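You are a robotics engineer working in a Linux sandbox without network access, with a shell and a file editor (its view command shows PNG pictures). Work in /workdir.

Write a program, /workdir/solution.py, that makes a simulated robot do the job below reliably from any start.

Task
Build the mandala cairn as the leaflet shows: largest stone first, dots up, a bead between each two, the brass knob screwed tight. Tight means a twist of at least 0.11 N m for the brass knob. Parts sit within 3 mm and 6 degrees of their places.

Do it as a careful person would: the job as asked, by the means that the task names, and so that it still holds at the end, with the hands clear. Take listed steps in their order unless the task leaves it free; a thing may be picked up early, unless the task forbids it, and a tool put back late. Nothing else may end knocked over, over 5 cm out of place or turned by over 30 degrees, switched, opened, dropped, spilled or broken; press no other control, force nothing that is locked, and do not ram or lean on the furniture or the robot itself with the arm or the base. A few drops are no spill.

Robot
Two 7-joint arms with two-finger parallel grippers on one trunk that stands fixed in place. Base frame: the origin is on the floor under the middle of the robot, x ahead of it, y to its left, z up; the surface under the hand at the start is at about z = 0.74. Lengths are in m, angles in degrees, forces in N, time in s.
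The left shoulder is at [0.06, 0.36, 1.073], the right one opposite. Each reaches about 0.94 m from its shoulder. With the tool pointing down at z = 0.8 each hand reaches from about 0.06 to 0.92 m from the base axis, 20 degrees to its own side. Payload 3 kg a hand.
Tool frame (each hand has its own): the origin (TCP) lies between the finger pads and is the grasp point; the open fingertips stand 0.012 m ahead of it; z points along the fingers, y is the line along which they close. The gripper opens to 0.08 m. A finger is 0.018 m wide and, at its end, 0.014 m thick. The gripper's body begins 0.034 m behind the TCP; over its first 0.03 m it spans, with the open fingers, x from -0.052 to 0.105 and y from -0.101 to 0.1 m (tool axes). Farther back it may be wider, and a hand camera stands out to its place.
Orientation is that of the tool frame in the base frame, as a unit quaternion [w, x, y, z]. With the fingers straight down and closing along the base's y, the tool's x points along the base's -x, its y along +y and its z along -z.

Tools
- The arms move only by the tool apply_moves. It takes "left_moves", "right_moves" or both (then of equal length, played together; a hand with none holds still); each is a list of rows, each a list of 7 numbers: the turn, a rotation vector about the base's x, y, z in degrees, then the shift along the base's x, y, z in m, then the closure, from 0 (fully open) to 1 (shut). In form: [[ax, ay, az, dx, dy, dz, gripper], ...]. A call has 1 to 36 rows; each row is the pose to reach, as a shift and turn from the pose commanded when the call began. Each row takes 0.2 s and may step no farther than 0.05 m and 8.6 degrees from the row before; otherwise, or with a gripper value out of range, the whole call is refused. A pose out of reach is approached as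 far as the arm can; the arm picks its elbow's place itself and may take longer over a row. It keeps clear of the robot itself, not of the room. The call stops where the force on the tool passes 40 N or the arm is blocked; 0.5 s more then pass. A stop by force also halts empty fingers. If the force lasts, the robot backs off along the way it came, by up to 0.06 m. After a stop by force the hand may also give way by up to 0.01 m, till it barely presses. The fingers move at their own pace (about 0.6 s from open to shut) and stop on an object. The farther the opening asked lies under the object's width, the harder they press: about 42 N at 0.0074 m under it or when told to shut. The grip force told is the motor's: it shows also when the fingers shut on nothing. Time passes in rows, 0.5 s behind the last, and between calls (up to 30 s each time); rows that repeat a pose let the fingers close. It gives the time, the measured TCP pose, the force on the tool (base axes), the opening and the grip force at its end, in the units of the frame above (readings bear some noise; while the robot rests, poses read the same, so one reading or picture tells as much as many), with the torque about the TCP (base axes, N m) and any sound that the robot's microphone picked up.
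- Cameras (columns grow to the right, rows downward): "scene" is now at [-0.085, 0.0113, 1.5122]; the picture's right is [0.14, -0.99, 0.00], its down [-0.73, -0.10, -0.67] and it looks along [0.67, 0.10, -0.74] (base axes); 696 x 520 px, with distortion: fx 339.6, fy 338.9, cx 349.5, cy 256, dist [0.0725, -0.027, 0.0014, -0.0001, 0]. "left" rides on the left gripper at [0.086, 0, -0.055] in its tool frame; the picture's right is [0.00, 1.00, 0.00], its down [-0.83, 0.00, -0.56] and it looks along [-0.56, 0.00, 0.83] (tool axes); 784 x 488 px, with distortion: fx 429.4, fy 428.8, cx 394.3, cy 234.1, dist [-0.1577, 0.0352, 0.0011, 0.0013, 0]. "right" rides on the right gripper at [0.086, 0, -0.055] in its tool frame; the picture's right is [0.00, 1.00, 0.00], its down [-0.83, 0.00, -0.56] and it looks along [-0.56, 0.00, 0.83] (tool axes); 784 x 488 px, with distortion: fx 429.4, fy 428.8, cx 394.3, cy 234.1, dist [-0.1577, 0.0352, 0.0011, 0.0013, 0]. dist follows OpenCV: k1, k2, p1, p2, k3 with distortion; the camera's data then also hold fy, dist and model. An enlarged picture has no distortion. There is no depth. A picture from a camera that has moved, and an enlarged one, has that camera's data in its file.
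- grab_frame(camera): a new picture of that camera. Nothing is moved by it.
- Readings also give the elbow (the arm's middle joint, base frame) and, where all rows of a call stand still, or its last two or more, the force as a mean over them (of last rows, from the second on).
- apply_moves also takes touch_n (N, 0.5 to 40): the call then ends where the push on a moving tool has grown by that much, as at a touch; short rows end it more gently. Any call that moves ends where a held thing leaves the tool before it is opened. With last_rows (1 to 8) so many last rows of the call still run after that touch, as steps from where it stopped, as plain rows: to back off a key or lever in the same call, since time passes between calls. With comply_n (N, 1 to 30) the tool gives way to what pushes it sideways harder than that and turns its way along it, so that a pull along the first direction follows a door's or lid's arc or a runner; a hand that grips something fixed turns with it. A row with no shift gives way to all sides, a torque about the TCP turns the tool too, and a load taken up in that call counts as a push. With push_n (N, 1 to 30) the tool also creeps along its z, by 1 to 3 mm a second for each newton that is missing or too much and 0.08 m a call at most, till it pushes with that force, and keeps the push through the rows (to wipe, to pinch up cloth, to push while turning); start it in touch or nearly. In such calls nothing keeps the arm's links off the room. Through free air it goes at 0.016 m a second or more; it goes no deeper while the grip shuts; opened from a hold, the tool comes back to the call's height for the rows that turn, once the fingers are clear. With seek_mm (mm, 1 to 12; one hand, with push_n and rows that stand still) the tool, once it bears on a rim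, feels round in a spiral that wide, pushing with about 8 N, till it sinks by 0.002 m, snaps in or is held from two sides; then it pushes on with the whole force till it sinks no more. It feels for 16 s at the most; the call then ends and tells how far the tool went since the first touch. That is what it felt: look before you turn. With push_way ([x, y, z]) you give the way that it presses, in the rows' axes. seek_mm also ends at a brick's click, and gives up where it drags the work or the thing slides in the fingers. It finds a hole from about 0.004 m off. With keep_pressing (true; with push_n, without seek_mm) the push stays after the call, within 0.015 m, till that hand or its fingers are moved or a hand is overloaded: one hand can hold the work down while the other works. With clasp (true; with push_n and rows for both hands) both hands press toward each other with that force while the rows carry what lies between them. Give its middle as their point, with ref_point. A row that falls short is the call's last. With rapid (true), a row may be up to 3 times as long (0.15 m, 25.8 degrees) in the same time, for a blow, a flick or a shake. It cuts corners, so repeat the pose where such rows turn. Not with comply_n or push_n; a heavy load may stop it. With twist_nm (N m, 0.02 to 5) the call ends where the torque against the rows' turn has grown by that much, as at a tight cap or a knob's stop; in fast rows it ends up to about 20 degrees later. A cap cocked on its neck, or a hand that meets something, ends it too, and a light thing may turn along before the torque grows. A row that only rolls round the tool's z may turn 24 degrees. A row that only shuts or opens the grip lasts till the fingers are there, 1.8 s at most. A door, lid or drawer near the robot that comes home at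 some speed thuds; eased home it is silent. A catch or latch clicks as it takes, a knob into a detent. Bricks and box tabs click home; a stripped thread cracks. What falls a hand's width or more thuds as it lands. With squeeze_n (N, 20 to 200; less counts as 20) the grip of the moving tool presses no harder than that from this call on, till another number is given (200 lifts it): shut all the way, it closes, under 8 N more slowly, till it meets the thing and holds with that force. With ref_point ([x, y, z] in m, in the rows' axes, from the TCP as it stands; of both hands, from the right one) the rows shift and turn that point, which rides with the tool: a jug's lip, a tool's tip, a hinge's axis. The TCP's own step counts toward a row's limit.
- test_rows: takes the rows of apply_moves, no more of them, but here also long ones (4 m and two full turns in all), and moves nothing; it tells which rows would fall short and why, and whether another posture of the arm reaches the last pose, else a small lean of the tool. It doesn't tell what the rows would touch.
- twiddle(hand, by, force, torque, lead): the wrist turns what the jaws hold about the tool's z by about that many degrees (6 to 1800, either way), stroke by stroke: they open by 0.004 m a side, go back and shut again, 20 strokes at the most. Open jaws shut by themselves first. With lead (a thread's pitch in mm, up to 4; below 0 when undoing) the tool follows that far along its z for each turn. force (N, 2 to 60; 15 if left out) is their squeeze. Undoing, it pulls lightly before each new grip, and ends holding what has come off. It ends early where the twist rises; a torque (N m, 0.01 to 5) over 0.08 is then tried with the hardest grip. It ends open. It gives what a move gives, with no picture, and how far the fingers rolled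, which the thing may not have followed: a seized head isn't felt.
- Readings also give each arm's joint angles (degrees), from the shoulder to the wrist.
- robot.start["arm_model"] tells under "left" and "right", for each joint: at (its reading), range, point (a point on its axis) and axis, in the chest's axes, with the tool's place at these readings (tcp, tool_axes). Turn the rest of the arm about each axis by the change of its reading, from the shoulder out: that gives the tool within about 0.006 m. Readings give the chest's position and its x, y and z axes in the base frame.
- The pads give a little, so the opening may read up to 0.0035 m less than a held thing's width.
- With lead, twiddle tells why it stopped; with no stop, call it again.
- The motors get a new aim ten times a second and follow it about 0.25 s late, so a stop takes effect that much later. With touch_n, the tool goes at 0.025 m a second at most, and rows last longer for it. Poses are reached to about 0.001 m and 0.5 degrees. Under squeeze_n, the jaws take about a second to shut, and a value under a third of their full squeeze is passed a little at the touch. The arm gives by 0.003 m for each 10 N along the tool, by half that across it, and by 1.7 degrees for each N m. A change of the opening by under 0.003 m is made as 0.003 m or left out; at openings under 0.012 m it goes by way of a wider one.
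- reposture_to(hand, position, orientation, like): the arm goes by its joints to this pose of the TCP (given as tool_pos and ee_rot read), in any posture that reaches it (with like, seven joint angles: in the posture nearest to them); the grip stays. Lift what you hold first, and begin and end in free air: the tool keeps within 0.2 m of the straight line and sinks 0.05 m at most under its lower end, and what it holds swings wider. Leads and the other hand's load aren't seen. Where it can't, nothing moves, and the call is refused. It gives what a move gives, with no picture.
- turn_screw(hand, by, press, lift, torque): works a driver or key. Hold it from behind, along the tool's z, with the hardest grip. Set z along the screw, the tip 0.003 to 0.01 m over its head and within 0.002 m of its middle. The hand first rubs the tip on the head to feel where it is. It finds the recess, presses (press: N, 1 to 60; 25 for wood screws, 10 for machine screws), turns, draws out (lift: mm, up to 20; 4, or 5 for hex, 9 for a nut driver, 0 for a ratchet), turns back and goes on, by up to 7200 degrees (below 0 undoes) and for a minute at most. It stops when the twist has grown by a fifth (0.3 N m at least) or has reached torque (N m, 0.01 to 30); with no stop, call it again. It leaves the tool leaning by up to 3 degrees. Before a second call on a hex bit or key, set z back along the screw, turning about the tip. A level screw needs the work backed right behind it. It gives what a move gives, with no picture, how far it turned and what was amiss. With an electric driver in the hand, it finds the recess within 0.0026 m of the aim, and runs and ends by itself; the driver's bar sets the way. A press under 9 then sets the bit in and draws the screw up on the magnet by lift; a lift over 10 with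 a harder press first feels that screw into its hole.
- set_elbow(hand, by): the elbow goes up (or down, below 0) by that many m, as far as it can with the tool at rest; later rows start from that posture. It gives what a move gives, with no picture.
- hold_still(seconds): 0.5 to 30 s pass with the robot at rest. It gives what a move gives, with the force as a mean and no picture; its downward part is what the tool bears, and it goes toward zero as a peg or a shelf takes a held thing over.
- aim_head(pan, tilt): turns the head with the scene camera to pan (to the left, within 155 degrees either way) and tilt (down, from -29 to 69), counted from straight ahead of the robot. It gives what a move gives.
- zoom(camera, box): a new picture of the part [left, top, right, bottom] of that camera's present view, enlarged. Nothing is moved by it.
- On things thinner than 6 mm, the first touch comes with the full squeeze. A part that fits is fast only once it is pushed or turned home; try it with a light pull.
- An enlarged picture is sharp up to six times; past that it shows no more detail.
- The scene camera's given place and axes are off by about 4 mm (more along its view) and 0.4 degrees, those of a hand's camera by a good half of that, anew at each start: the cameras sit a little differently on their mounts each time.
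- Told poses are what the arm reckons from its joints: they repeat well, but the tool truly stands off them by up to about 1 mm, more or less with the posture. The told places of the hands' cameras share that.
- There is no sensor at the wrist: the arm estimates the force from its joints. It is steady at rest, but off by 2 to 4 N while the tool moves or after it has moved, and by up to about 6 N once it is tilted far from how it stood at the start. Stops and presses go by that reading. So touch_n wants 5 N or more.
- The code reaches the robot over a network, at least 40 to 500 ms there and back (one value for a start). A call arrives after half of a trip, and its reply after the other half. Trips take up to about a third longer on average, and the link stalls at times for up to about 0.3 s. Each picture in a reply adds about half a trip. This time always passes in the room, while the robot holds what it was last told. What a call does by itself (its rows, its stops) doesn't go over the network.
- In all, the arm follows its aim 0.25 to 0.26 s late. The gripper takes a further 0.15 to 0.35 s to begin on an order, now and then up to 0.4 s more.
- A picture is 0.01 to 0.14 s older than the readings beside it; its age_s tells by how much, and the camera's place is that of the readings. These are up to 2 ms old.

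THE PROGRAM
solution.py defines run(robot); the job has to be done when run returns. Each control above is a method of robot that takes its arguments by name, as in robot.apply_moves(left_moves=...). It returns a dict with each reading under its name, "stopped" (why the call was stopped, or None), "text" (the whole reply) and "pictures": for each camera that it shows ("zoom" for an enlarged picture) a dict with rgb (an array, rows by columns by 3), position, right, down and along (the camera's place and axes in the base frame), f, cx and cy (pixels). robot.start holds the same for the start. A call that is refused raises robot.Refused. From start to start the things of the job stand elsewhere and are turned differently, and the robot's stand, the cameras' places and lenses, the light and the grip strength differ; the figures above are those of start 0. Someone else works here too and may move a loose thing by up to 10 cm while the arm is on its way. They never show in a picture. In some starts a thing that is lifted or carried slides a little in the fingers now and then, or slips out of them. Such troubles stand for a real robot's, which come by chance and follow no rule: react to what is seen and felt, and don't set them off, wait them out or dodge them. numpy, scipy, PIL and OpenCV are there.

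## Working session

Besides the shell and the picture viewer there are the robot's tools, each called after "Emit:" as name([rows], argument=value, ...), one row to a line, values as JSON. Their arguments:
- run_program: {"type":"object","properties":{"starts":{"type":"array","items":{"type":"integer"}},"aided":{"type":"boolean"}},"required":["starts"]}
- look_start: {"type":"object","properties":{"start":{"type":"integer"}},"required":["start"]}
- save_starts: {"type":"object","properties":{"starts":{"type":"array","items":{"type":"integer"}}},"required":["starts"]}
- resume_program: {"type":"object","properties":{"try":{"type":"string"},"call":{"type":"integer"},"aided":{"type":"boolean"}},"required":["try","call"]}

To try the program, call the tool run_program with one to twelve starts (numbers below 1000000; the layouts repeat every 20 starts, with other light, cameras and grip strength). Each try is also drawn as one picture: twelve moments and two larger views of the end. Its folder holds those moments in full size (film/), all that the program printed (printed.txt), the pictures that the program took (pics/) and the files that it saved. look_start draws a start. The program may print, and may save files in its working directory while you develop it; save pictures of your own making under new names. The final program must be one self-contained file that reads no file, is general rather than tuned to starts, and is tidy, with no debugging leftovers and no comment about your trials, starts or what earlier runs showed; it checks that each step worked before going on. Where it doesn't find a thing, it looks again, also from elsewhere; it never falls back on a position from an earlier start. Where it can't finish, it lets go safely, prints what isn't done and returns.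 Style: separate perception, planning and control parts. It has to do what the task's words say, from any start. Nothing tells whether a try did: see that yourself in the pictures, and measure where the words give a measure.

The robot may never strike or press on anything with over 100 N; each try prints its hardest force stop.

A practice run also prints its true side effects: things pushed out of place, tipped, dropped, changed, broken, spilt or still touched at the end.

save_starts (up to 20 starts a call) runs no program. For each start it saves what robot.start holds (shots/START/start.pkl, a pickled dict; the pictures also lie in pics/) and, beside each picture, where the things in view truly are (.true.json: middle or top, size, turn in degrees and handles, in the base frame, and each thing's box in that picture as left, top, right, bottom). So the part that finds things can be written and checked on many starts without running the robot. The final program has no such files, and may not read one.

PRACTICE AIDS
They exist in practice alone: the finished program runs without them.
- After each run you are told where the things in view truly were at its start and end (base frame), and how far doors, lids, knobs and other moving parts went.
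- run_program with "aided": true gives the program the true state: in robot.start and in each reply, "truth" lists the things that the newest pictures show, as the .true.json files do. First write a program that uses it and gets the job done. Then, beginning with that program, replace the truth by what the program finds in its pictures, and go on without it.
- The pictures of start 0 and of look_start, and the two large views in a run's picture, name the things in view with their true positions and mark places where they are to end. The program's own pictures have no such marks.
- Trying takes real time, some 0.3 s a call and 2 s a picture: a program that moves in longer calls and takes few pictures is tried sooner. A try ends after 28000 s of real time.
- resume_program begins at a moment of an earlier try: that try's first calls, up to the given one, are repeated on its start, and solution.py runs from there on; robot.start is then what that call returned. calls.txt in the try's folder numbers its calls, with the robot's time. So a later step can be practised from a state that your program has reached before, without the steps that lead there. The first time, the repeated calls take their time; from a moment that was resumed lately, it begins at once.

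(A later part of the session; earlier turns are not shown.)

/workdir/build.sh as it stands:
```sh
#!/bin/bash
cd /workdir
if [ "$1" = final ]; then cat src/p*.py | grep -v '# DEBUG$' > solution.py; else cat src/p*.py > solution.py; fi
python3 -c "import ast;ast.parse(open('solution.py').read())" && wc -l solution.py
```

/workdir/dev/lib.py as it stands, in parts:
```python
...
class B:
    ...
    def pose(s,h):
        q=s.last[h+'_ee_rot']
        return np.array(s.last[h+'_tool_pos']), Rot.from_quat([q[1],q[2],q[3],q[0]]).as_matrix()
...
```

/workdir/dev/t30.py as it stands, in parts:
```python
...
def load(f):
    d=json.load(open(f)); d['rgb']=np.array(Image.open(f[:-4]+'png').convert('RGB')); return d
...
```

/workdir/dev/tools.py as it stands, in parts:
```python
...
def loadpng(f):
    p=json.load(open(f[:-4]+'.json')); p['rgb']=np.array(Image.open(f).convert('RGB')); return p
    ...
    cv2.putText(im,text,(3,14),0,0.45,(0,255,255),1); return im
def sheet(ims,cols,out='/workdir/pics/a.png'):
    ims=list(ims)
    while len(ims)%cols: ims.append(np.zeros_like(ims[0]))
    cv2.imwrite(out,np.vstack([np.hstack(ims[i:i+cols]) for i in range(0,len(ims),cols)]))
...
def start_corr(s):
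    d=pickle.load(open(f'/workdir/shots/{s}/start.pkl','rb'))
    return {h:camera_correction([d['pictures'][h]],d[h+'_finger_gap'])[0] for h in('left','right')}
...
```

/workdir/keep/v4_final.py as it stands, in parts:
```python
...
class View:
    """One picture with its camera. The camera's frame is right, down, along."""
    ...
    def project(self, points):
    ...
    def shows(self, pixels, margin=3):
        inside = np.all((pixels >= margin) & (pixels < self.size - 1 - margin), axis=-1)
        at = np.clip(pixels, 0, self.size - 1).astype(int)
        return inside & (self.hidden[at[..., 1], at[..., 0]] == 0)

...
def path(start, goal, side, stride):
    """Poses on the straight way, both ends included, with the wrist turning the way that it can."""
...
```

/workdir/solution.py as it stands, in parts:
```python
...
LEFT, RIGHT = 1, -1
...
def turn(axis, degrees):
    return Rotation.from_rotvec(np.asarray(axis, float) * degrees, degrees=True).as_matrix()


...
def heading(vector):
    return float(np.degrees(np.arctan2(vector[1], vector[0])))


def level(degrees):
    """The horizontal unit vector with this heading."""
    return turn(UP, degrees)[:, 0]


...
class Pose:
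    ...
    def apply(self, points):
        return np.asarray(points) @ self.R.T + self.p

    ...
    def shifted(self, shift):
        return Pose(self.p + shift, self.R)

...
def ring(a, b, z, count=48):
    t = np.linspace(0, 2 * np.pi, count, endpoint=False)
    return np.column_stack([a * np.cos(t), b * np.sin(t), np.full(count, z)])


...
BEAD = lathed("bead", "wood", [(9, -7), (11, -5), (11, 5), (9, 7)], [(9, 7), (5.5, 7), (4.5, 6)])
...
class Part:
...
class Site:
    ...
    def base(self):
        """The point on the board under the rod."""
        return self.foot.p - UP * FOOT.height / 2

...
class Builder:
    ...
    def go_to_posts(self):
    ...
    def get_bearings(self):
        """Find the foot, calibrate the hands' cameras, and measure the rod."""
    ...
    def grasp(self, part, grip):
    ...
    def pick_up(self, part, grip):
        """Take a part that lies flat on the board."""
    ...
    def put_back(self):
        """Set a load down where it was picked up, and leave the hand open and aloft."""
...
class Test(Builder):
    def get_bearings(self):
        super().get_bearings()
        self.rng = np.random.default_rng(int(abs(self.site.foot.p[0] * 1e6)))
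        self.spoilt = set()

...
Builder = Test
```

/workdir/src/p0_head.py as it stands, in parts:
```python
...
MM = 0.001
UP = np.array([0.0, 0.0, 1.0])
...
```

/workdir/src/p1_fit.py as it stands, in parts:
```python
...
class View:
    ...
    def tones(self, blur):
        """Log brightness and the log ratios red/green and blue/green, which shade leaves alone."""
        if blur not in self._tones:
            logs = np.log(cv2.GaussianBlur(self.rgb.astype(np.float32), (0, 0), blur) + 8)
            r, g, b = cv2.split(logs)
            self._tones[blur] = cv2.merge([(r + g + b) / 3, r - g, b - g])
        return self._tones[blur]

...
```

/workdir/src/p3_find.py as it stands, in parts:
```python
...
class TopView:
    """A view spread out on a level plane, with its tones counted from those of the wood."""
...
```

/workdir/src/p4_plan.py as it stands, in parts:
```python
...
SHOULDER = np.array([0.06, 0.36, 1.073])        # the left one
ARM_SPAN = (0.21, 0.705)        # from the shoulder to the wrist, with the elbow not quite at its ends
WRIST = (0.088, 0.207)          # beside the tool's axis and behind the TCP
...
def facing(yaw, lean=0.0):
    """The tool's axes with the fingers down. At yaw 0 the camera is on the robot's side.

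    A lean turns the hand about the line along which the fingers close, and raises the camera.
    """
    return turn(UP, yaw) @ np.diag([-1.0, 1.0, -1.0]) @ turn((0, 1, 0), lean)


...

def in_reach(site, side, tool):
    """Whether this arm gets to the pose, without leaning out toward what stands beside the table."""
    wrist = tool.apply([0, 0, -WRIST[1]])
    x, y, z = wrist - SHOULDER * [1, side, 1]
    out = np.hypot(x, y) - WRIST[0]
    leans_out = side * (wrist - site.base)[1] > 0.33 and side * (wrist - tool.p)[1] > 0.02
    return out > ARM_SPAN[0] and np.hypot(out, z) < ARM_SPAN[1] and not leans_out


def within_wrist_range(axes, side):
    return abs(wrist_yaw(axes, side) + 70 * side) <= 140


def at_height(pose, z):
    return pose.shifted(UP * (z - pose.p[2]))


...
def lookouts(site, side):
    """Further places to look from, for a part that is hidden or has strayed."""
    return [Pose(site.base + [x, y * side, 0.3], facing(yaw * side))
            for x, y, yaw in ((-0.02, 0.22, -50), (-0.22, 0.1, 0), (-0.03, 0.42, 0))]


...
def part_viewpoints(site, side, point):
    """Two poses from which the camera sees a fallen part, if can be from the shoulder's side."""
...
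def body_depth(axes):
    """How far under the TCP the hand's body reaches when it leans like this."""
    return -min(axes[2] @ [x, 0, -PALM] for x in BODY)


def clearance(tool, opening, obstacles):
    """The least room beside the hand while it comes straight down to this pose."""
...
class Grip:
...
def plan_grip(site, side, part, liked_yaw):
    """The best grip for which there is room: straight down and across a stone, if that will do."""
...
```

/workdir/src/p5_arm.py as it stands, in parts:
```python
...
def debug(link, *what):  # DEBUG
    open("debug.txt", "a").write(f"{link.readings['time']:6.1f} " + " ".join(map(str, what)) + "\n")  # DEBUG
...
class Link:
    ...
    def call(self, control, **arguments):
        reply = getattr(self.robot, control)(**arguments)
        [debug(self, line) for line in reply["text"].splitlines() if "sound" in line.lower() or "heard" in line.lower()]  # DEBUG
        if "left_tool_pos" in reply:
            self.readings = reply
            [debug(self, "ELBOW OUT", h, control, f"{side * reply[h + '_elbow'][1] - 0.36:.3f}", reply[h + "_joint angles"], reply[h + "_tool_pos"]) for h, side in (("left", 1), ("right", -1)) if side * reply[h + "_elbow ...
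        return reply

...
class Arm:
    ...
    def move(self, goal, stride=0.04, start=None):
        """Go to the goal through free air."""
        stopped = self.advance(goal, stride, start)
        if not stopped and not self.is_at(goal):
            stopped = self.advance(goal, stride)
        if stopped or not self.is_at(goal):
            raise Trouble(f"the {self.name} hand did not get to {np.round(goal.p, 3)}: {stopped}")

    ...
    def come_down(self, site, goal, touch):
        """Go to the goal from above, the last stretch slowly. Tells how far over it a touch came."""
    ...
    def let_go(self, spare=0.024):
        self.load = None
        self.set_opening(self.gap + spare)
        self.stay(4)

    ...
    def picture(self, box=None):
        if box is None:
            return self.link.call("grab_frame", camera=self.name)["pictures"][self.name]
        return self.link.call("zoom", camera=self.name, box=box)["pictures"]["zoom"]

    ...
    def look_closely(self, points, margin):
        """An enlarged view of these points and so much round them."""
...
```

Emit:
run_program(starts=[0,2,16,3], aided=true)

```text
start 0: the program ran to its end; ended at 1140 s after 797 calls; force stops 0; side effects: none; picture: runs/037_start0/film.png
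truly, at the start (base frame, m): drilled blue stone middle [0.544, 0.307, 0.759], turned 136.0 degrees; wooden bead middle [0.653, 0.299, 0.756], turned -90.0 degrees; drilled teal stone middle [0.643, -0.171, 0.758], turned 10.0 degrees; wooden bead middle [0.633, -0.079, 0.756], turned -136.0 degrees; drilled purple stone middle [0.643, 0.389, 0.758], turned 5.0 degrees; wooden bead middle [0.543, 0.389, 0.756], turned -90.0 degrees; drilled red stone middle [0.553, -0.081, 0.757], turned -10.0 degrees; brass knob middle [0.543, -0.171, 0.762], turned -90.0 degrees; cairn foot middle [0.613, 0.109, 0.827], turned -90.0 degrees; cairn work board middle [0.593, 0.109, 0.744], turned -90.0 degrees
truly, at the end (base frame, m): drilled blue stone middle [0.613, 0.108, 0.787], turned 89.0 degrees; wooden bead middle [0.613, 0.108, 0.837], turned -166.0 degrees; drilled teal stone middle [0.612, 0.108, 0.82], turned 91.0 degrees; drilled purple stone middle [0.612, 0.108, 0.853], turned -87.0 degrees; wooden bead middle [0.613, 0.108, 0.869], turned -143.0 degrees; drilled red stone middle [0.613, 0.108, 0.884], turned 97.0 degrees; brass knob middle [0.612, 0.108, 0.913], turned -85.0 degrees; cairn foot middle [0.612, 0.108, 0.827], turned -90.0 degrees; cairn work board middle [0.593, 0.109, 0.744], turned -90.0 degrees
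  39.6 s  MISTURN 12
  56.8 s  the blue stone does not show in line with the foot
  91.4 s  the blue stone is on the rod
 119.5 s  SPOIL bead beside the foot
 127.1 s  dropped on purpose
 137.3 s  the bead is not on the rod
 183.3 s  the bead is on the rod
 213.4 s  MISTURN -7
 230.2 s  the teal stone does not show in line with the foot
 277.4 s  the teal stone is on the rod
 303.8 s  SPOIL bead beside the foot
 311.5 s  dropped on purpose
 321.8 s  the bead is not on the rod
 335.2 s  the bead has to be laid right first
 394.9 s  the bead does not lie as it was seen
 446.2 s  the bead is on the rod
 446.2 s  SPOIL flip
 451.1 s  the purple stone has to be laid right first
 507.1 s  the purple stone shows no dots
 521.7 s  the purple stone has to be laid right first
 604.8 s  the purple stone slipped out of the fingers
 614.3 s  the purple stone is not on the rod
 652.6 s  MISTURN -12
 669.1 s  the purple stone does not show in line with the foot
 713.2 s  the purple stone is on the rod
 718.2 s  the bead has to be laid right first
 736.0 s  the bead slipped out of the fingers
 751.4 s  the bead is not on the rod
 783.8 s  SPOIL bead beside the foot
 790.5 s  dropped on purpose
 801.0 s  the bead is not on the rod
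 811.4 s  the bead has to be laid right first
 881.0 s  the bead sits on the shoulder where the thread ends
 894.0 s  the bead is on the rod
 923.9 s  MISTURN 12
 941.6 s  the red stone does not show in line with the foot
 983.9 s  the red stone is on the rod
 983.9 s  SPOIL flip
 988.2 s  the brass knob has to be laid right first
1031.0 s  no brass knob is to be seen where a hand can take it
1039.1 s  the brass knob has to be laid right first
1063.9 s  the brass knob slipped out of the fingers
1070.4 s  the brass knob is not on the rod
1132.8 s  the brass knob is on the rod
1132.8 s  giving up: enough; not done: tightening the knob

start 2: the program ran to its end; ended at 959 s after 719 calls; force stops 1, the hardest at 40 N; side effects: none; picture: runs/037_start2/film.png
truly, at the start (base frame, m): drilled blue stone middle [0.503, 0.199, 0.759], turned -15.0 degrees; wooden bead middle [0.622, 0.185, 0.756], turned 180.0 degrees; drilled teal stone middle [0.593, -0.271, 0.758], turned 10.0 degrees; wooden bead middle [0.603, -0.181, 0.756], turned -90.0 degrees; drilled purple stone middle [0.593, 0.289, 0.758], turned 5.0 degrees; wooden bead middle [0.493, 0.289, 0.756], turned -90.0 degrees; drilled red stone middle [0.516, -0.162, 0.757], turned -63.0 degrees; brass knob middle [0.493, -0.271, 0.762], turned -90.0 degrees; cairn foot middle [0.563, 0.009, 0.827], turned -90.0 degrees; cairn work board middle [0.543, 0.009, 0.744], turned -90.0 degrees
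truly, at the end (base frame, m): drilled blue stone middle [0.562, 0.009, 0.787], turned -88.0 degrees; drilled teal stone middle [0.563, 0.009, 0.82], turned 92.0 degrees; wooden bead middle [0.563, 0.009, 0.837], turned 76.0 degrees; drilled purple stone middle [0.562, 0.008, 0.853], turned -87.0 degrees; wooden bead middle [0.562, 0.008, 0.869], turned -49.0 degrees; drilled red stone middle [0.563, 0.008, 0.884], turned -85.0 degrees; brass knob middle [0.562, 0.009, 0.913], turned -163.0 degrees; cairn foot middle [0.562, 0.009, 0.827], turned -90.0 degrees; cairn work board middle [0.543, 0.009, 0.744], turned -90.0 degrees
  55.7 s  the blue stone is on the rod
  81.1 s  SPOIL bead beside the foot
  90.0 s  dropped on purpose
 100.2 s  the bead is not on the rod
 122.3 s  the bead does not lie as it was seen
 172.9 s  the bead is on the rod
 199.5 s  MISTURN 12
 217.2 s  the teal stone does not show in line with the foot
 258.6 s  the teal stone is on the rod
 283.4 s  SPOIL bead beside the foot
 289.5 s  dropped on purpose
 299.2 s  the bead is not on the rod
 309.3 s  the bead has to be laid right first
 380.2 s  the bead sits on the shoulder where the thread ends
 393.5 s  the bead is on the rod
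 419.8 s  MISTURN -7
 436.0 s  the purple stone does not show in line with the foot
 476.6 s  the purple stone is on the rod
 501.9 s  SPOIL bead beside the foot
 508.1 s  dropped on purpose
 517.8 s  the bead is not on the rod
 527.8 s  the bead has to be laid right first
 547.9 s  the bead slipped out of the fingers
 563.9 s  the bead is not on the rod
 614.5 s  the bead is on the rod
 614.5 s  SPOIL flip
 619.1 s  the red stone has to be laid right first
 684.1 s  the red stone shows no dots
 697.6 s  the red stone has to be laid right first
 739.3 s  the red stone has to be laid right first
 774.6 s  the red stone has to be laid right first
 795.0 s  the red stone slipped out of the fingers
 806.4 s  the red stone is not on the rod
 857.9 s  the red stone is on the rod
 857.9 s  SPOIL flip
 862.7 s  the brass knob has to be laid right first
 877.8 s  the brass knob slipped out of the fingers
 882.1 s  no brass knob is to be seen where a hand can take it
 920.9 s  the knob caught on the rod
 930.3 s  the knob caught on the rod
 952.8 s  the brass knob is on the rod
 952.8 s  giving up: enough; not done: tightening the knob

start 16: the program ran to its end; ended at 718 s after 624 calls; force stops 0; side effects: none; picture: runs/037_start16/film.png
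truly, at the start (base frame, m): drilled blue stone middle [0.403, 0.199, 0.759], turned -15.0 degrees; wooden bead middle [0.493, 0.214, 0.756], turned 153.0 degrees; drilled teal stone middle [0.493, -0.271, 0.758], turned 10.0 degrees; wooden bead middle [0.503, -0.181, 0.756], turned -90.0 degrees; drilled purple stone middle [0.508, 0.302, 0.758], turned -162.0 degrees; wooden bead middle [0.393, 0.289, 0.756], turned -90.0 degrees; drilled red stone middle [0.403, -0.181, 0.757], turned -10.0 degrees; brass knob middle [0.398, -0.291, 0.762], turned 12.0 degrees; cairn leaflet middle [0.728, -0.04, 0.873], turned -93.0 degrees; cairn foot middle [0.463, 0.009, 0.827], turned -90.0 degrees; cairn work board middle [0.443, 0.009, 0.744], turned -90.0 degrees
truly, at the end (base frame, m): drilled blue stone middle [0.462, 0.009, 0.787], turned -90.0 degrees; wooden bead middle [0.496, 0.098, 0.76], turned 149.0 degrees; drilled teal stone middle [0.463, 0.009, 0.82], turned 91.0 degrees; drilled purple stone middle [0.462, 0.009, 0.853], turned 93.0 degrees; wooden bead middle [0.463, 0.01, 0.837], turned 32.0 degrees; drilled red stone middle [0.403, -0.181, 0.757], turned -10.0 degrees; brass knob middle [0.398, -0.291, 0.762], turned 12.0 degrees; cairn foot middle [0.463, 0.009, 0.827], turned -90.0 degrees; cairn work board middle [0.443, 0.009, 0.744], turned -90.0 degrees
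  41.3 s  MISTURN 7
  56.4 s  the blue stone does not show in line with the foot
  87.7 s  the blue stone is on the rod
 113.2 s  SPOIL bead beside the foot
 122.2 s  dropped on purpose
 131.1 s  the bead is not on the rod
 140.7 s  the bead has to be laid right first
 220.7 s  the bead is on the rod
 259.6 s  the teal stone is on the rod
 284.6 s  SPOIL bead beside the foot
 292.1 s  dropped on purpose
 301.2 s  the bead is not on the rod
 343.6 s  the bead is on the rod
 368.8 s  MISTURN 7
 385.4 s  the purple stone does not show in line with the foot
 425.7 s  the purple stone is on the rod
 430.1 s  no bead is to be seen where a hand can take it
 455.5 s  no bead is to be seen where a hand can take it
 482.6 s  no bead is to be seen where a hand can take it
 508.0 s  no bead is to be seen where a hand can take it
 533.8 s  no bead is to be seen where a hand can take it
 559.1 s  no bead is to be seen where a hand can take it
 584.3 s  no bead is to be seen where a hand can take it
 610.7 s  no bead is to be seen where a hand can take it
 635.8 s  no bead is to be seen where a hand can take it
 661.4 s  no bead is to be seen where a hand can take it
 687.1 s  no bead is to be seen where a hand can take it
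 712.4 s  no bead is to be seen where a hand can take it
 714.0 s  giving up: the bead could not be put on the rod; not done: adding the bead, adding the red stone, adding the brass knob, tightening the knob

start 3: the program ran to its end; ended at 938 s after 739 calls; force stops 0; side effects: none; picture: runs/037_start3/film.png
truly, at the start (base frame, m): drilled blue stone middle [0.553, 0.249, 0.759], turned -15.0 degrees; wooden bead middle [0.64, 0.231, 0.756], turned -137.0 degrees; drilled teal stone middle [0.643, -0.221, 0.758], turned 10.0 degrees; wooden bead middle [0.653, -0.131, 0.756], turned -90.0 degrees; drilled purple stone middle [0.643, 0.339, 0.758], turned 5.0 degrees; wooden bead middle [0.528, 0.324, 0.756], turned -109.0 degrees; drilled red stone middle [0.553, -0.131, 0.757], turned -10.0 degrees; brass knob middle [0.535, -0.234, 0.762], turned -32.0 degrees; cairn foot middle [0.613, 0.059, 0.827], turned -90.0 degrees; cairn work board middle [0.593, 0.059, 0.744], turned -90.0 degrees
truly, at the end (base frame, m): drilled blue stone middle [0.613, 0.057, 0.787], turned -90.0 degrees; wooden bead middle [0.613, 0.058, 0.837], turned -113.0 degrees; drilled teal stone middle [0.613, 0.057, 0.82], turned 91.0 degrees; drilled purple stone middle [0.613, 0.058, 0.853], turned -89.0 degrees; wooden bead middle [0.424, 0.121, 0.751], turned -86.0 degrees; drilled red stone middle [0.553, -0.131, 0.757], turned -10.0 degrees; brass knob middle [0.535, -0.234, 0.762], turned -32.0 degrees; cairn foot middle [0.613, 0.058, 0.827], turned -90.0 degrees; cairn work board middle [0.593, 0.059, 0.744], turned -90.0 degrees
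  38.2 s  MISTURN 7
  53.5 s  the blue stone does not show in line with the foot
  85.1 s  the blue stone is on the rod
 110.2 s  SPOIL bead beside the foot
 119.1 s  dropped on purpose
 128.5 s  the bead is not on the rod
 170.6 s  the bead is on the rod
 211.9 s  the teal stone is on the rod
 238.7 s  SPOIL bead beside the foot
 245.7 s  dropped on purpose
 255.9 s  the bead is not on the rod
 266.9 s  the bead has to be laid right first
 356.9 s  the bead is on the rod
 356.9 s  SPOIL flip
 361.4 s  the purple stone has to be laid right first
 418.8 s  the purple stone shows no dots
 431.9 s  the purple stone has to be laid right first
 513.9 s  MISTURN -7
 528.2 s  the purple stone does not show in line with the foot
 569.2 s  the purple stone is on the rod
 573.6 s  the bead has to be laid right first
 628.0 s  SPOIL bead beside the foot
 634.0 s  dropped on purpose
 643.2 s  the bead is not on the rod
 671.7 s  no bead is to be seen where a hand can take it
 702.3 s  no bead is to be seen where a hand can take it
 730.7 s  no bead is to be seen where a hand can take it
 758.7 s  no bead is to be seen where a hand can take it
 786.7 s  no bead is to be seen where a hand can take it
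 816.5 s  no bead is to be seen where a hand can take it
 847.6 s  no bead is to be seen where a hand can take it
 877.7 s  no bead is to be seen where a hand can take it
 906.0 s  no bead is to be seen where a hand can take it
 933.0 s  no bead is to be seen where a hand can take it
 934.7 s  giving up: the bead could not be put on the rod; not done: adding the bead, adding the red stone, adding the brass knob, tightening the knob
```

```bash
cd /workdir; for s in 0 2 16 3; do echo "== $s: unwound $(grep -c UNWOUND runs/037_start$s/debug.txt) of $(grep -c ' joints ' runs/037_start$s/debug.txt)"; grep "ELBOW OUT" runs/037_start$s/debug.txt | sort -k6 -n -r | head -4; grep UNWOUND runs/037_start$s/debug.txt | grep -v None; done; grep -B1 UNWOUND runs/037_start2/debug.txt | cut -c1-130 | head -24; awk '$1>=855 && $1<=925' runs/037_start2/debug.txt | cut -c1-220; grep -i "force\|stop" runs/037_start2/calls.txt | head
```

```text
== 0: unwound 9 of 96
 562.3 ELBOW OUT left apply_moves 0.095 [-24.1, 37.0, 7.6, 133.6, 80.3, 82.1, 10.0] [0.4953, 0.2793, 0.8087]
 482.9 ELBOW OUT left apply_moves 0.077 [-18.2, 36.5, 2.0, 133.7, 82.6, 85.1, 9.7] [0.4948, 0.2784, 0.8094]
 560.8 ELBOW OUT left apply_moves 0.076 [-20.7, 38.0, 11.2, 133.5, 86.2, 78.7, 9.2] [0.5039, 0.2294, 0.8046]
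 558.9 ELBOW OUT left apply_moves 0.076 [-20.7, 38.0, 11.2, 133.4, 86.1, 78.7, 9.7] [0.504, 0.2295, 0.8046]
== 2: unwound 2 of 92
 873.1 ELBOW OUT right apply_moves 0.101 [142.6, -40.4, -131.6, 153.0, 32.0, -28.4, -67.2] [0.4926, -0.2727, 0.7664]
 871.1 ELBOW OUT right apply_moves 0.101 [142.6, -40.4, -131.6, 153.0, 32.0, -28.4, -67.2] [0.4926, -0.2726, 0.7664]
 869.1 ELBOW OUT right apply_moves 0.089 [139.8, -33.2, -127.4, 155.4, 34.1, -23.8, -65.4] [0.4915, -0.2726, 0.7967]
 868.0 ELBOW OUT right apply_moves 0.071 [134.3, -24.3, -120.6, 157.5, 35.9, -17.0, -62.9] [0.492, -0.2731, 0.8319]
== 16: unwound 5 of 128
 709.8 ELBOW OUT right apply_moves 0.101 [33.1, -47.0, -4.6, 162.7, -3.4, 64.6, 31.3] [0.3184, -0.2197, 1.0482]
 595.3 ELBOW OUT left apply_moves 0.096 [29.2, -49.3, -3.9, 164.0, -2.9, 65.1, 27.8] [0.3186, 0.2371, 1.0489]
 684.3 ELBOW OUT right apply_moves 0.093 [30.6, -47.5, -2.2, 163.1, -1.4, 64.2, 29.5] [0.3177, -0.2198, 1.0493]
 593.7 ELBOW OUT left apply_moves 0.092 [41.0, -44.0, 12.7, 160.4, 9.6, 63.4, 45.9] [0.2424, 0.1086, 1.0488]
== 3: unwound 3 of 128
 600.8 ELBOW OUT left apply_moves 0.075 [78.4, -21.4, -47.6, 144.9, -52.4, 49.9, 96.7] [0.4831, 0.1684, 1.0182]
 471.4 ELBOW OUT left apply_moves 0.061 [-16.2, 36.0, 6.9, 135.7, 88.0, 81.0, 8.8] [0.4931, 0.2276, 0.8088]
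 308.4 ELBOW OUT left apply_moves 0.060 [31.8, -20.6, -31.0, 145.7, -13.6, 52.7, 11.0] [0.4835, 0.3583, 1.0188]
 306.7 ELBOW OUT left apply_moves 0.060 [31.9, -20.5, -31.1, 145.7, -13.5, 52.6, 10.9] [0.4838, 0.3584, 1.0188]
 341.9 left joints [161.1, 21.9, -121.4, 152.1, -9.3, 30.9, 76.8] [0.009, 0.2679, 1.3821]
 348.4 left UNWOUND [4.5, -26.5, 3.1, 153.6, 2.0, 53.0, 6.0] [-0.008, 0.361, 1.3928] None
--
 393.5 right joints [3.5, 19.7, 31.9, 113.6, -13.4, 50.0, -47.8] [0.23, -0.3061, 1.347]
 397.3 right UNWOUND [5.7, -26.1, 4.8, 153.2, 2.8, 52.7, 8.2] [-0.0058, -0.3601, 1.3931] None
 857.9 seated red stone [ 0.2 -0.2 -1.5] yaw 3.7 support 0.80
 857.9 ## the red stone is on the rod
 857.9 ## SPOIL flip
 857.9 left joints [9.7, -26.7, -1.8, 153.8, -0.9, 52.8, 8.6] [-0.0069, 0.3738, 1.392]
 857.9 right joints [34.0, 16.8, -0.4, 114.0, -0.2, 49.1, -56.4] [0.201, -0.2651, 1.3521]
 862.7 ## the brass knob has to be laid right first
 865.9 ELBOW OUT right apply_moves 0.053 [40.1, -18.2, -31.4, 161.1, 6.1, 11.8, -31.3] [0.4924, -0.2721, 0.9741]
 868.0 ELBOW OUT right apply_moves 0.071 [134.3, -24.3, -120.6, 157.5, 35.9, -17.0, -62.9] [0.492, -0.2731, 0.8319]
 869.1 ELBOW OUT right apply_moves 0.089 [139.8, -33.2, -127.4, 155.4, 34.1, -23.8, -65.4] [0.4915, -0.2726, 0.7967]
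 871.1 ELBOW OUT right apply_moves 0.101 [142.6, -40.4, -131.6, 153.0, 32.0, -28.4, -67.2] [0.4926, -0.2726, 0.7664]
 873.1 ELBOW OUT right apply_moves 0.101 [142.6, -40.4, -131.6, 153.0, 32.0, -28.4, -67.2] [0.4926, -0.2727, 0.7664]
 876.4 heard: thud
 877.8 ## the brass knob slipped out of the fingers
 879.6 left joints [9.7, -26.6, -1.7, 153.8, -0.9, 52.8, 8.6] [-0.006, 0.3741, 1.3919]
 879.6 right joints [18.1, -15.1, -3.1, 159.7, -2.5, 15.3, 1.7] [0.059, -0.3649, 1.4]
 882.1 left joints [9.7, -26.6, -1.8, 153.8, -0.9, 52.8, 8.6] [-0.0069, 0.3741, 1.3919]
 882.1 right joints [12.9, -26.3, -2.3, 153.4, -1.5, 52.6, 11.6] [-0.0039, -0.378, 1.393]
 882.1 left joints [9.7, -26.6, -1.8, 153.8, -0.9, 52.8, 8.6] [-0.0069, 0.3741, 1.3919]
 882.1 right joints [12.9, -26.3, -2.3, 153.4, -1.5, 52.6, 11.6] [-0.0039, -0.378, 1.393]
 882.1 ## no brass knob is to be seen where a hand can take it
 884.1 left joints [9.7, -26.6, -1.8, 153.8, -0.9, 52.8, 8.6] [-0.0069, 0.3741, 1.3919]
 884.1 right joints [12.9, -26.2, -2.3, 153.4, -1.5, 52.6, 11.6] [-0.0031, -0.378, 1.3929]
 884.1 left joints [9.7, -26.6, -1.8, 153.8, -0.9, 52.8, 8.6] [-0.0069, 0.3741, 1.3919]
 884.1 right joints [12.9, -26.2, -2.3, 153.4, -1.5, 52.6, 11.6] [-0.0031, -0.378, 1.3929]
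 884.1 suspects 0.81 right [ 0.638 -0.17   0.763]
 884.1 left joints [9.7, -26.6, -1.8, 153.8, -0.9, 52.8, 8.6] [-0.0069, 0.3741, 1.3919]
 884.1 right joints [12.9, -26.2, -2.3, 153.4, -1.5, 52.6, 11.6] [-0.0031, -0.378, 1.3929]
 889.1 examined [ 0.638 -0.17   0.763] [ 0.6398 -0.1698  0.762 ] tilt 1 way -171
 889.1 take brass knob [ 0.64  -0.17   0.763] -1 with right yaw 60 lean 0 opening 0.049 width 0.025 room 0.017
 901.8 rod [0.5626 0.0089 0.9062]
 917.0 foot support 0.9122807017543859
 917.0 held brass knob [ 0.5 -0.1  2.1] at [0.5626 0.0094 0.9387] yaw -0.0 abs -0.2 tilt 1.4 support 1.00 gap 0.024
 920.9 knob in [0.5628 0.009  0.9192] depth 0.0021 F [-1.4, -0.4, -0.2]
 920.9 ## the knob caught on the rod
 924.8 rod [0.5624 0.0089 0.9071]
```

```bash
cd /workdir && python3 - <<'EOF'
import glob,cv2,numpy as np,json,sys
sys.path.insert(0,'keep')
from v4_final import *
ims=[]
for s,p in ((16,(0.496,0.098,0.76)),(3,(0.424,0.121,0.751))):
    n=0
    for f in sorted(glob.glob(f'runs/037_start{s}/pics/*_left.json'))[::-1][:8]:
        d=json.load(open(f)); d['rgb']=cv2.imread(f[:-4]+'png'); v=View(d)
        u=v.project(np.array(p))
        if not v.shows(u,25): continue
        c=cv2.getRectSubPix(d['rgb'],(100,100),tuple(map(float,u)))
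        c=cv2.resize(c,(300,300),interpolation=cv2.INTER_CUBIC); cv2.putText(c,f"{s} {f.split('/')[-1]}",(3,14),0,0.45,(0,0,255),1); ims.append(c); n+=1
        if n==4: break
    while len(ims)%4: ims.append(np.zeros((300,300,3),np.uint8))
cv2.imwrite('pics/a.png',np.vstack([np.hstack(ims[i:i+4]) for i in range(0,len(ims),4)]))
EOF
```

```text
(no output)
```

View /workdir/pics/a.png

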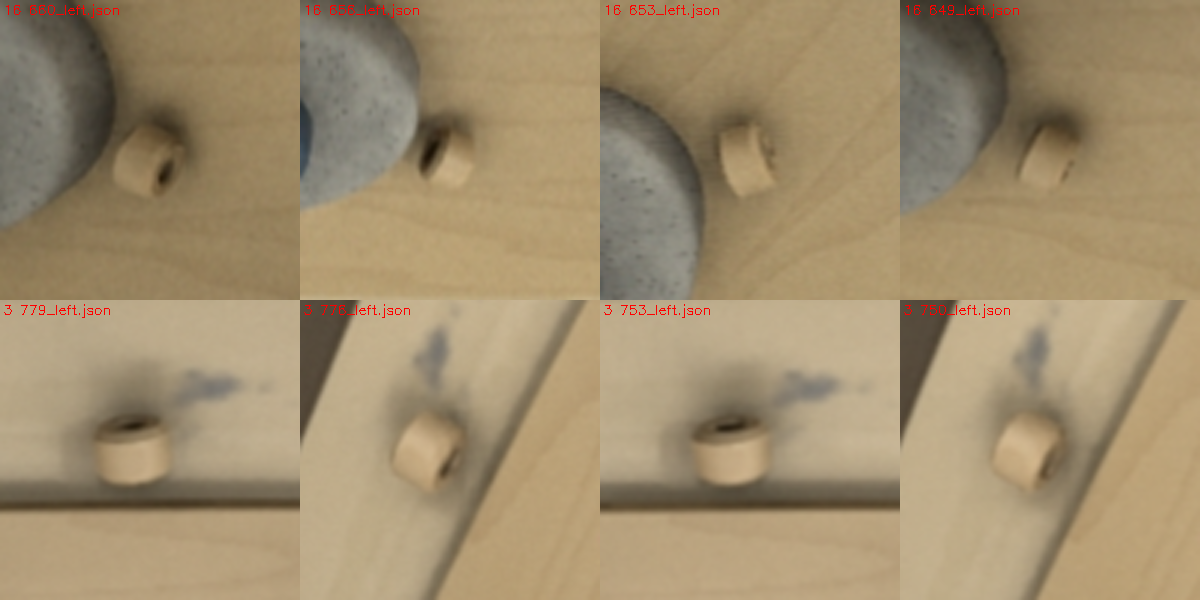

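```bash
cd /workdir && sed -n '/def suspects/,/def examined/p' src/p6_build.py; cat > dev/t31.py <<'EOF'
exec(open('/workdir/dev/tools.py').read())
d=pickle.load(open('/workdir/shots/0/start.pkl','rb'))
print([ (j['range']) for j in d['arm_model']['right']['joints']] if 'joints' in d['arm_model']['right'] else d['arm_model']['right'])
def contrast(v,p):
    top=TopView(v,np.array(p),(0.03,0.03),1.5*MM)
    if not top.seen.all(): return None
    r=np.linalg.norm((top.points-p)[...,:2],axis=-1)
    return top.tones[r<0.008].mean(0)-np.median(top.tones[(r>0.016)&(r<0.026)],axis=0)
for s,p in ((16,(0.496,0.098,0.762)),(3,(0.424,0.121,0.753))):
    for f in sorted(glob.glob(f'/workdir/runs/037_start{s}/pics/*_left.json'))[::-1][:6]:
        print(s,f[-13:],contrast(View(loadpng(f[:-4]+'png.')if 0 else dict(json.load(open(f)),rgb=np.array(Image.open(f[:-4]+'png').convert('RGB')))),p))
def ringc(v,p):
    top=TopView(v,np.array(p),(0.03,0.03),1.0*MM)
    if not top.seen.all(): return None
    r=np.linalg.norm((top.points-p)[...,:2],axis=-1)
    return top.tones[(r<0.0095)&(r>0.0065)].mean(0)-np.median(top.tones[(r>0.016)&(r<0.026)],axis=0)
for s in range(20):
    d=pickle.load(open(f'/workdir/shots/{s}/start.pkl','rb')); C=start_corr(s); out=[]
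    for h in ('left','right'):
        t=json.load(open(f'/workdir/shots/{s}/pics/000_{h}.true.json')); t=t if isinstance(t,list) else t['things']
        v=View(d['pictures'][h],C[h])
        for x in t:
            if 'bead' in x['name']:
                c=ringc(v,np.array(x['centre'])+UP*0.007)
                if c is not None: out.append(np.round(c,2))
    print(s,*out[:3])
EOF
python3 dev/t31.py 2>&1 | cut -c1-400
```

```text
    def suspects(self, shape):
        """Every place where such a part may lie, as seen from the posts and then from elsewhere.

        One on the cairn comes first, for the next stone would shut it in.
        """
        def rank(found):
            arm, part = found
            _, y, z = part.pose.p - site.base
            return part.support + 0.5 * (z > FOOT.height) + y * arm.side

        site = self.site
        seen = [(arm, part) for side, arm in self.arms.items()
                for part in find_suspects(self.survey(arm), site, side, shape)]
        debug(self.link, "suspects", *[f"{rank((a, p)):.2f} {a.name} {np.round(p.pose.p, 3)}" for a, p in seen])  # DEBUG
        for arm, part in sorted(seen, key=rank, reverse=True):
            self.work_with(arm)
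            yield part
        for side, arm in self.arms.items():
            self.work_with(arm)
            for lookout in lookouts(site, side):
                arm.move(lookout)
                yield from find_suspects(arm.look(), site, side, shape)

    def examined(self, shape):
{'at': [21.6, -5.16, 5.12, 131.35, 0.57, 53.79, 26.31], 'range': [[-164.0, 164.0], [-99.0, 99.0], [-164.0, 164.0], [6.0, 174.0], [-164.0, 164.0], [-33.0, 179.0], [-209.0, 119.0]], 'point': [[0.06, -0.36, 0.0], [0.06, -0.36, 0.0], [0.0336, -0.3705, 0.3147], [0.1069, -0.3335, 0.3221], [0.4278, -0.1735, 0.1618], [0.4278, -0.1735, 0.1618], [0.5067, -0.1344, 0.0548]], 'axis': [[0.0, 0.0, 1.0], [-0.3682
16 660_left.json [ 0.005   0.0314 -0.0399]
16 656_left.json [-0.3095  0.0289 -0.0332]
16 653_left.json [ 0.027   0.0184 -0.0146]
16 649_left.json [-0.0738  0.0259 -0.0297]
16 634_left.json [-0.0168  0.0344 -0.0338]
16 630_left.json [-0.3319  0.0321 -0.0291]
3 783_left.json None
3 779_left.json [ 0.0454  0.0376 -0.0488]
3 776_left.json [-0.1514  0.0475 -0.0503]
3 772_left.json None
3 758_left.json None
3 753_left.json [ 0.0332  0.0389 -0.0473]
0 [0.02 0.   0.01] [ 0.03 -0.    0.02] [0.04 0.   0.01]
1 [-0.01 -0.    0.  ] [ 0.01 -0.    0.02] [0.03 0.   0.01]
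2 [ 0.02 -0.    0.01] [ 0.06 -0.    0.01] [0. 0. 0.]
3 [ 0.04 -0.01  0.01] [ 0.05 -0.    0.03] [ 0.07 -0.    0.01]
4 [-0.   -0.    0.02] [0.02 0.   0.01] [-0.05  0.    0.  ]
5 [ 0.09 -0.    0.02] [0.01 0.   0.01]
6 [ 0.06 -0.    0.02] [ 0.06 -0.    0.02] [ 0.03 -0.    0.02]
7 [ 0.05 -0.    0.02] [ 0.07 -0.    0.01] [ 0.   -0.    0.02]
8 [ 0.04 -0.01  0.01] [-0.    0.01 -0.  ]
9 [ 0.05 -0.01  0.02] [ 0.05 -0.    0.02] [-0.03  0.01 -0.  ]
10 [-0.04 -0.    0.  ] [-0.02  0.    0.  ] [ 0.03 -0.01  0.03]
11 [ 0.03 -0.    0.  ] [-0.04  0.01 -0.01]
12 [ 0.05 -0.01  0.01] [ 0.06 -0.01  0.01] [-0.02 -0.   -0.  ]
13 [ 0.03 -0.01  0.01] [ 0.04 -0.    0.01] [0.   0.   0.01]
14 [ 0.04 -0.    0.  ] [ 0.06 -0.01  0.03] [0.06 0.   0.01]
15 [ 0.06 -0.    0.01] [0.07 0.   0.01] [-0.02  0.    0.01]
16 [ 0.09 -0.    0.01]
17 [ 0.09 -0.    0.02] [0.05 0.   0.  ]
18 [-0.01  0.    0.01] [0.02 0.   0.01] [0.01 0.   0.  ]
19 [0.02 0.01 0.  ] [0.02 0.   0.01] [-0.02  0.    0.01]
```

```bash
cd /workdir && python3 - <<'EOF'
p='src/p4_plan.py'; s=open(p).read()
a=s.index('def in_reach('); b=s.index('def within_wrist_range')
s=s[:a]+'''def in_reach(site, side, tool):
    """Whether this arm gets to the pose, without leaning out toward what stands beside the table.

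    The wrist bends back only a little, so fingers that point away from the shoulder need distance.
    """
    wrist = tool.apply([0, 0, -WRIST[1]])
    x, y, z = wrist - SHOULDER * [1, side, 1]
    out = np.hypot(x, y) - WRIST[0]
    nearest = max(ARM_SPAN[0], 0.6 * level(heading((x, y))) @ tool.R[:, 2])
    leans_out = side * (wrist - site.base)[1] > 0.33 and side * (wrist - tool.p)[1] > 0.02
    return out > nearest and np.hypot(out, z) < ARM_SPAN[1] and not leans_out


'''+s[b:]
open(p,'w').write(s)
p='src/p5_arm.py'; s=open(p).read()
s=s.replace('''        if "left_tool_pos" in reply:
''','''        reply.get("stopped") and "as much as was asked" not in reply["stopped"] and "twist" not in reply["stopped"] and debug(self, "STOPPED", reply["stopped"][:150])  # DEBUG
        if "left_tool_pos" in reply:
''')
open(p,'w').write(s)
EOF
cat > dev/side.py <<'EOF'


def run(robot):
    import pickle
    b = Builder(robot)
    b.get_bearings()
    site = b.site
    rng = np.random.default_rng(int(abs(site.foot.p[0] * 1e6)))
    b.go_to_posts()
    beads = [(side, part) for side in (LEFT, RIGHT) for part in site.loose[side] if part.shape is BEAD]
    used = []
    for side, part in beads:
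        arm = b.arm = b.arms[side]
        try:
            b.pick_up(part, plan_grip(site, side, part, -60 * side))
            spot = Pose(site.base + [-0.11, 0.09 * side, 0], facing(100 * side, 87))
            spot = at_height(spot, site.base[2] + body_depth(spot.R) + 0.003)
            arm.come_down(site, spot, 8)
            arm.let_go()
            arm.move(arm.tool.shifted(-0.05 * arm.tool.R[:, 2]), 0.015)
            b.go_to_posts()
            truth = robot.grab_frame(camera=arm.name)["truth"]
            t = min((t for t in truth if "bead" in t["name"]), key=lambda t: np.linalg.norm(np.array(t["centre"]) - spot.p))
            print("laid", t["centre"], t["tilt"], t["yaw"])
            if np.linalg.norm(np.array(t["centre"])[:2] - spot.p[:2]) > 0.05:
                continue
            now = Part(BEAD, Pose(np.array(t["centre"]), spot.R @ turn((1, 0, 0), 180)))
            grip = Grip(Pose(now.pose.p + UP * 0.005, facing(-80 * side)), 0, 0.05, 0.026)
            b.grasp(now, grip)
            obstacles = site.obstacles(part)
            for _ in range(500):
                kind = rng.random()
                if kind < 0.4:
                    way = level(90 * side + rng.uniform(-90, 90))
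                    goal = site.base + way * (1 / np.hypot(way[0] / 0.055, way[1] / 0.08) + 0.03)
                elif kind < 0.8:
                    goal = site.base + [rng.uniform(-0.15, 0.1), side * rng.uniform(0.05, 0.36), 0]
                else:
                    goal = site.base + [-0.195, side * rng.uniform(0.05, 0.3), -0.009]
                tool = Pose(goal + UP * 0.017, facing(rng.uniform(-150, 30) * side))
                if clearance(tool, 0.04, np.vstack([obstacles, *used])) > 0.004 and in_reach(site, side, tool):
                    break
            used.append(goal + ring(0.02, 0.02, 0.022))
            arm.come_down(site, tool, 8)
            arm.let_go(0.012)
        except Trouble as t:
            print("trouble", t)
            b.put_back()
        b.go_to_posts()
    out = dict(views=[], close=[], corr={side: arm.correction.p for side, arm in b.arms.items()}, foot=(site.foot.p, site.foot.R))
    for side, arm in b.arms.items():
        r = b.link.call("grab_frame", camera=arm.name)
        truth = r["truth"]
        out["views"].append(dict(side=side, p=r["pictures"][arm.name], truth=truth, kind="post"))
        for lookout in lookouts(site, side):
            arm.move(lookout)
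            r = b.link.call("grab_frame", camera=arm.name)
            out["views"].append(dict(side=side, p=r["pictures"][arm.name], truth=r["truth"], kind="lookout"))
        for t in truth:
            c = np.array(t["centre"])
            if "bead" not in t["name"] or (c[1] - site.base[1]) * side < 0:
                continue
            print("bead", c, t["tilt"], t["yaw"])
            rough = c + rng.uniform(-0.005, 0.005, 3)
            pics = []
            arm.view_of = lambda picture: picture
            try:
                for viewpoint in part_viewpoints(site, side, rough):
                    arm.move(viewpoint)
                    pics.append(arm.look_closely(rough + BEAD.hull, 0.025))
                out["close"].append(dict(pics=pics, truth=t, side=side, rough=rough))
            except Trouble as e:
                print(e)
        b.go_to_posts()
    pickle.dump(out, open("side.pkl", "wb"))
EOF
./build.sh && cat dev/side.py >> solution.py
```

```text
1551 solution.py
```

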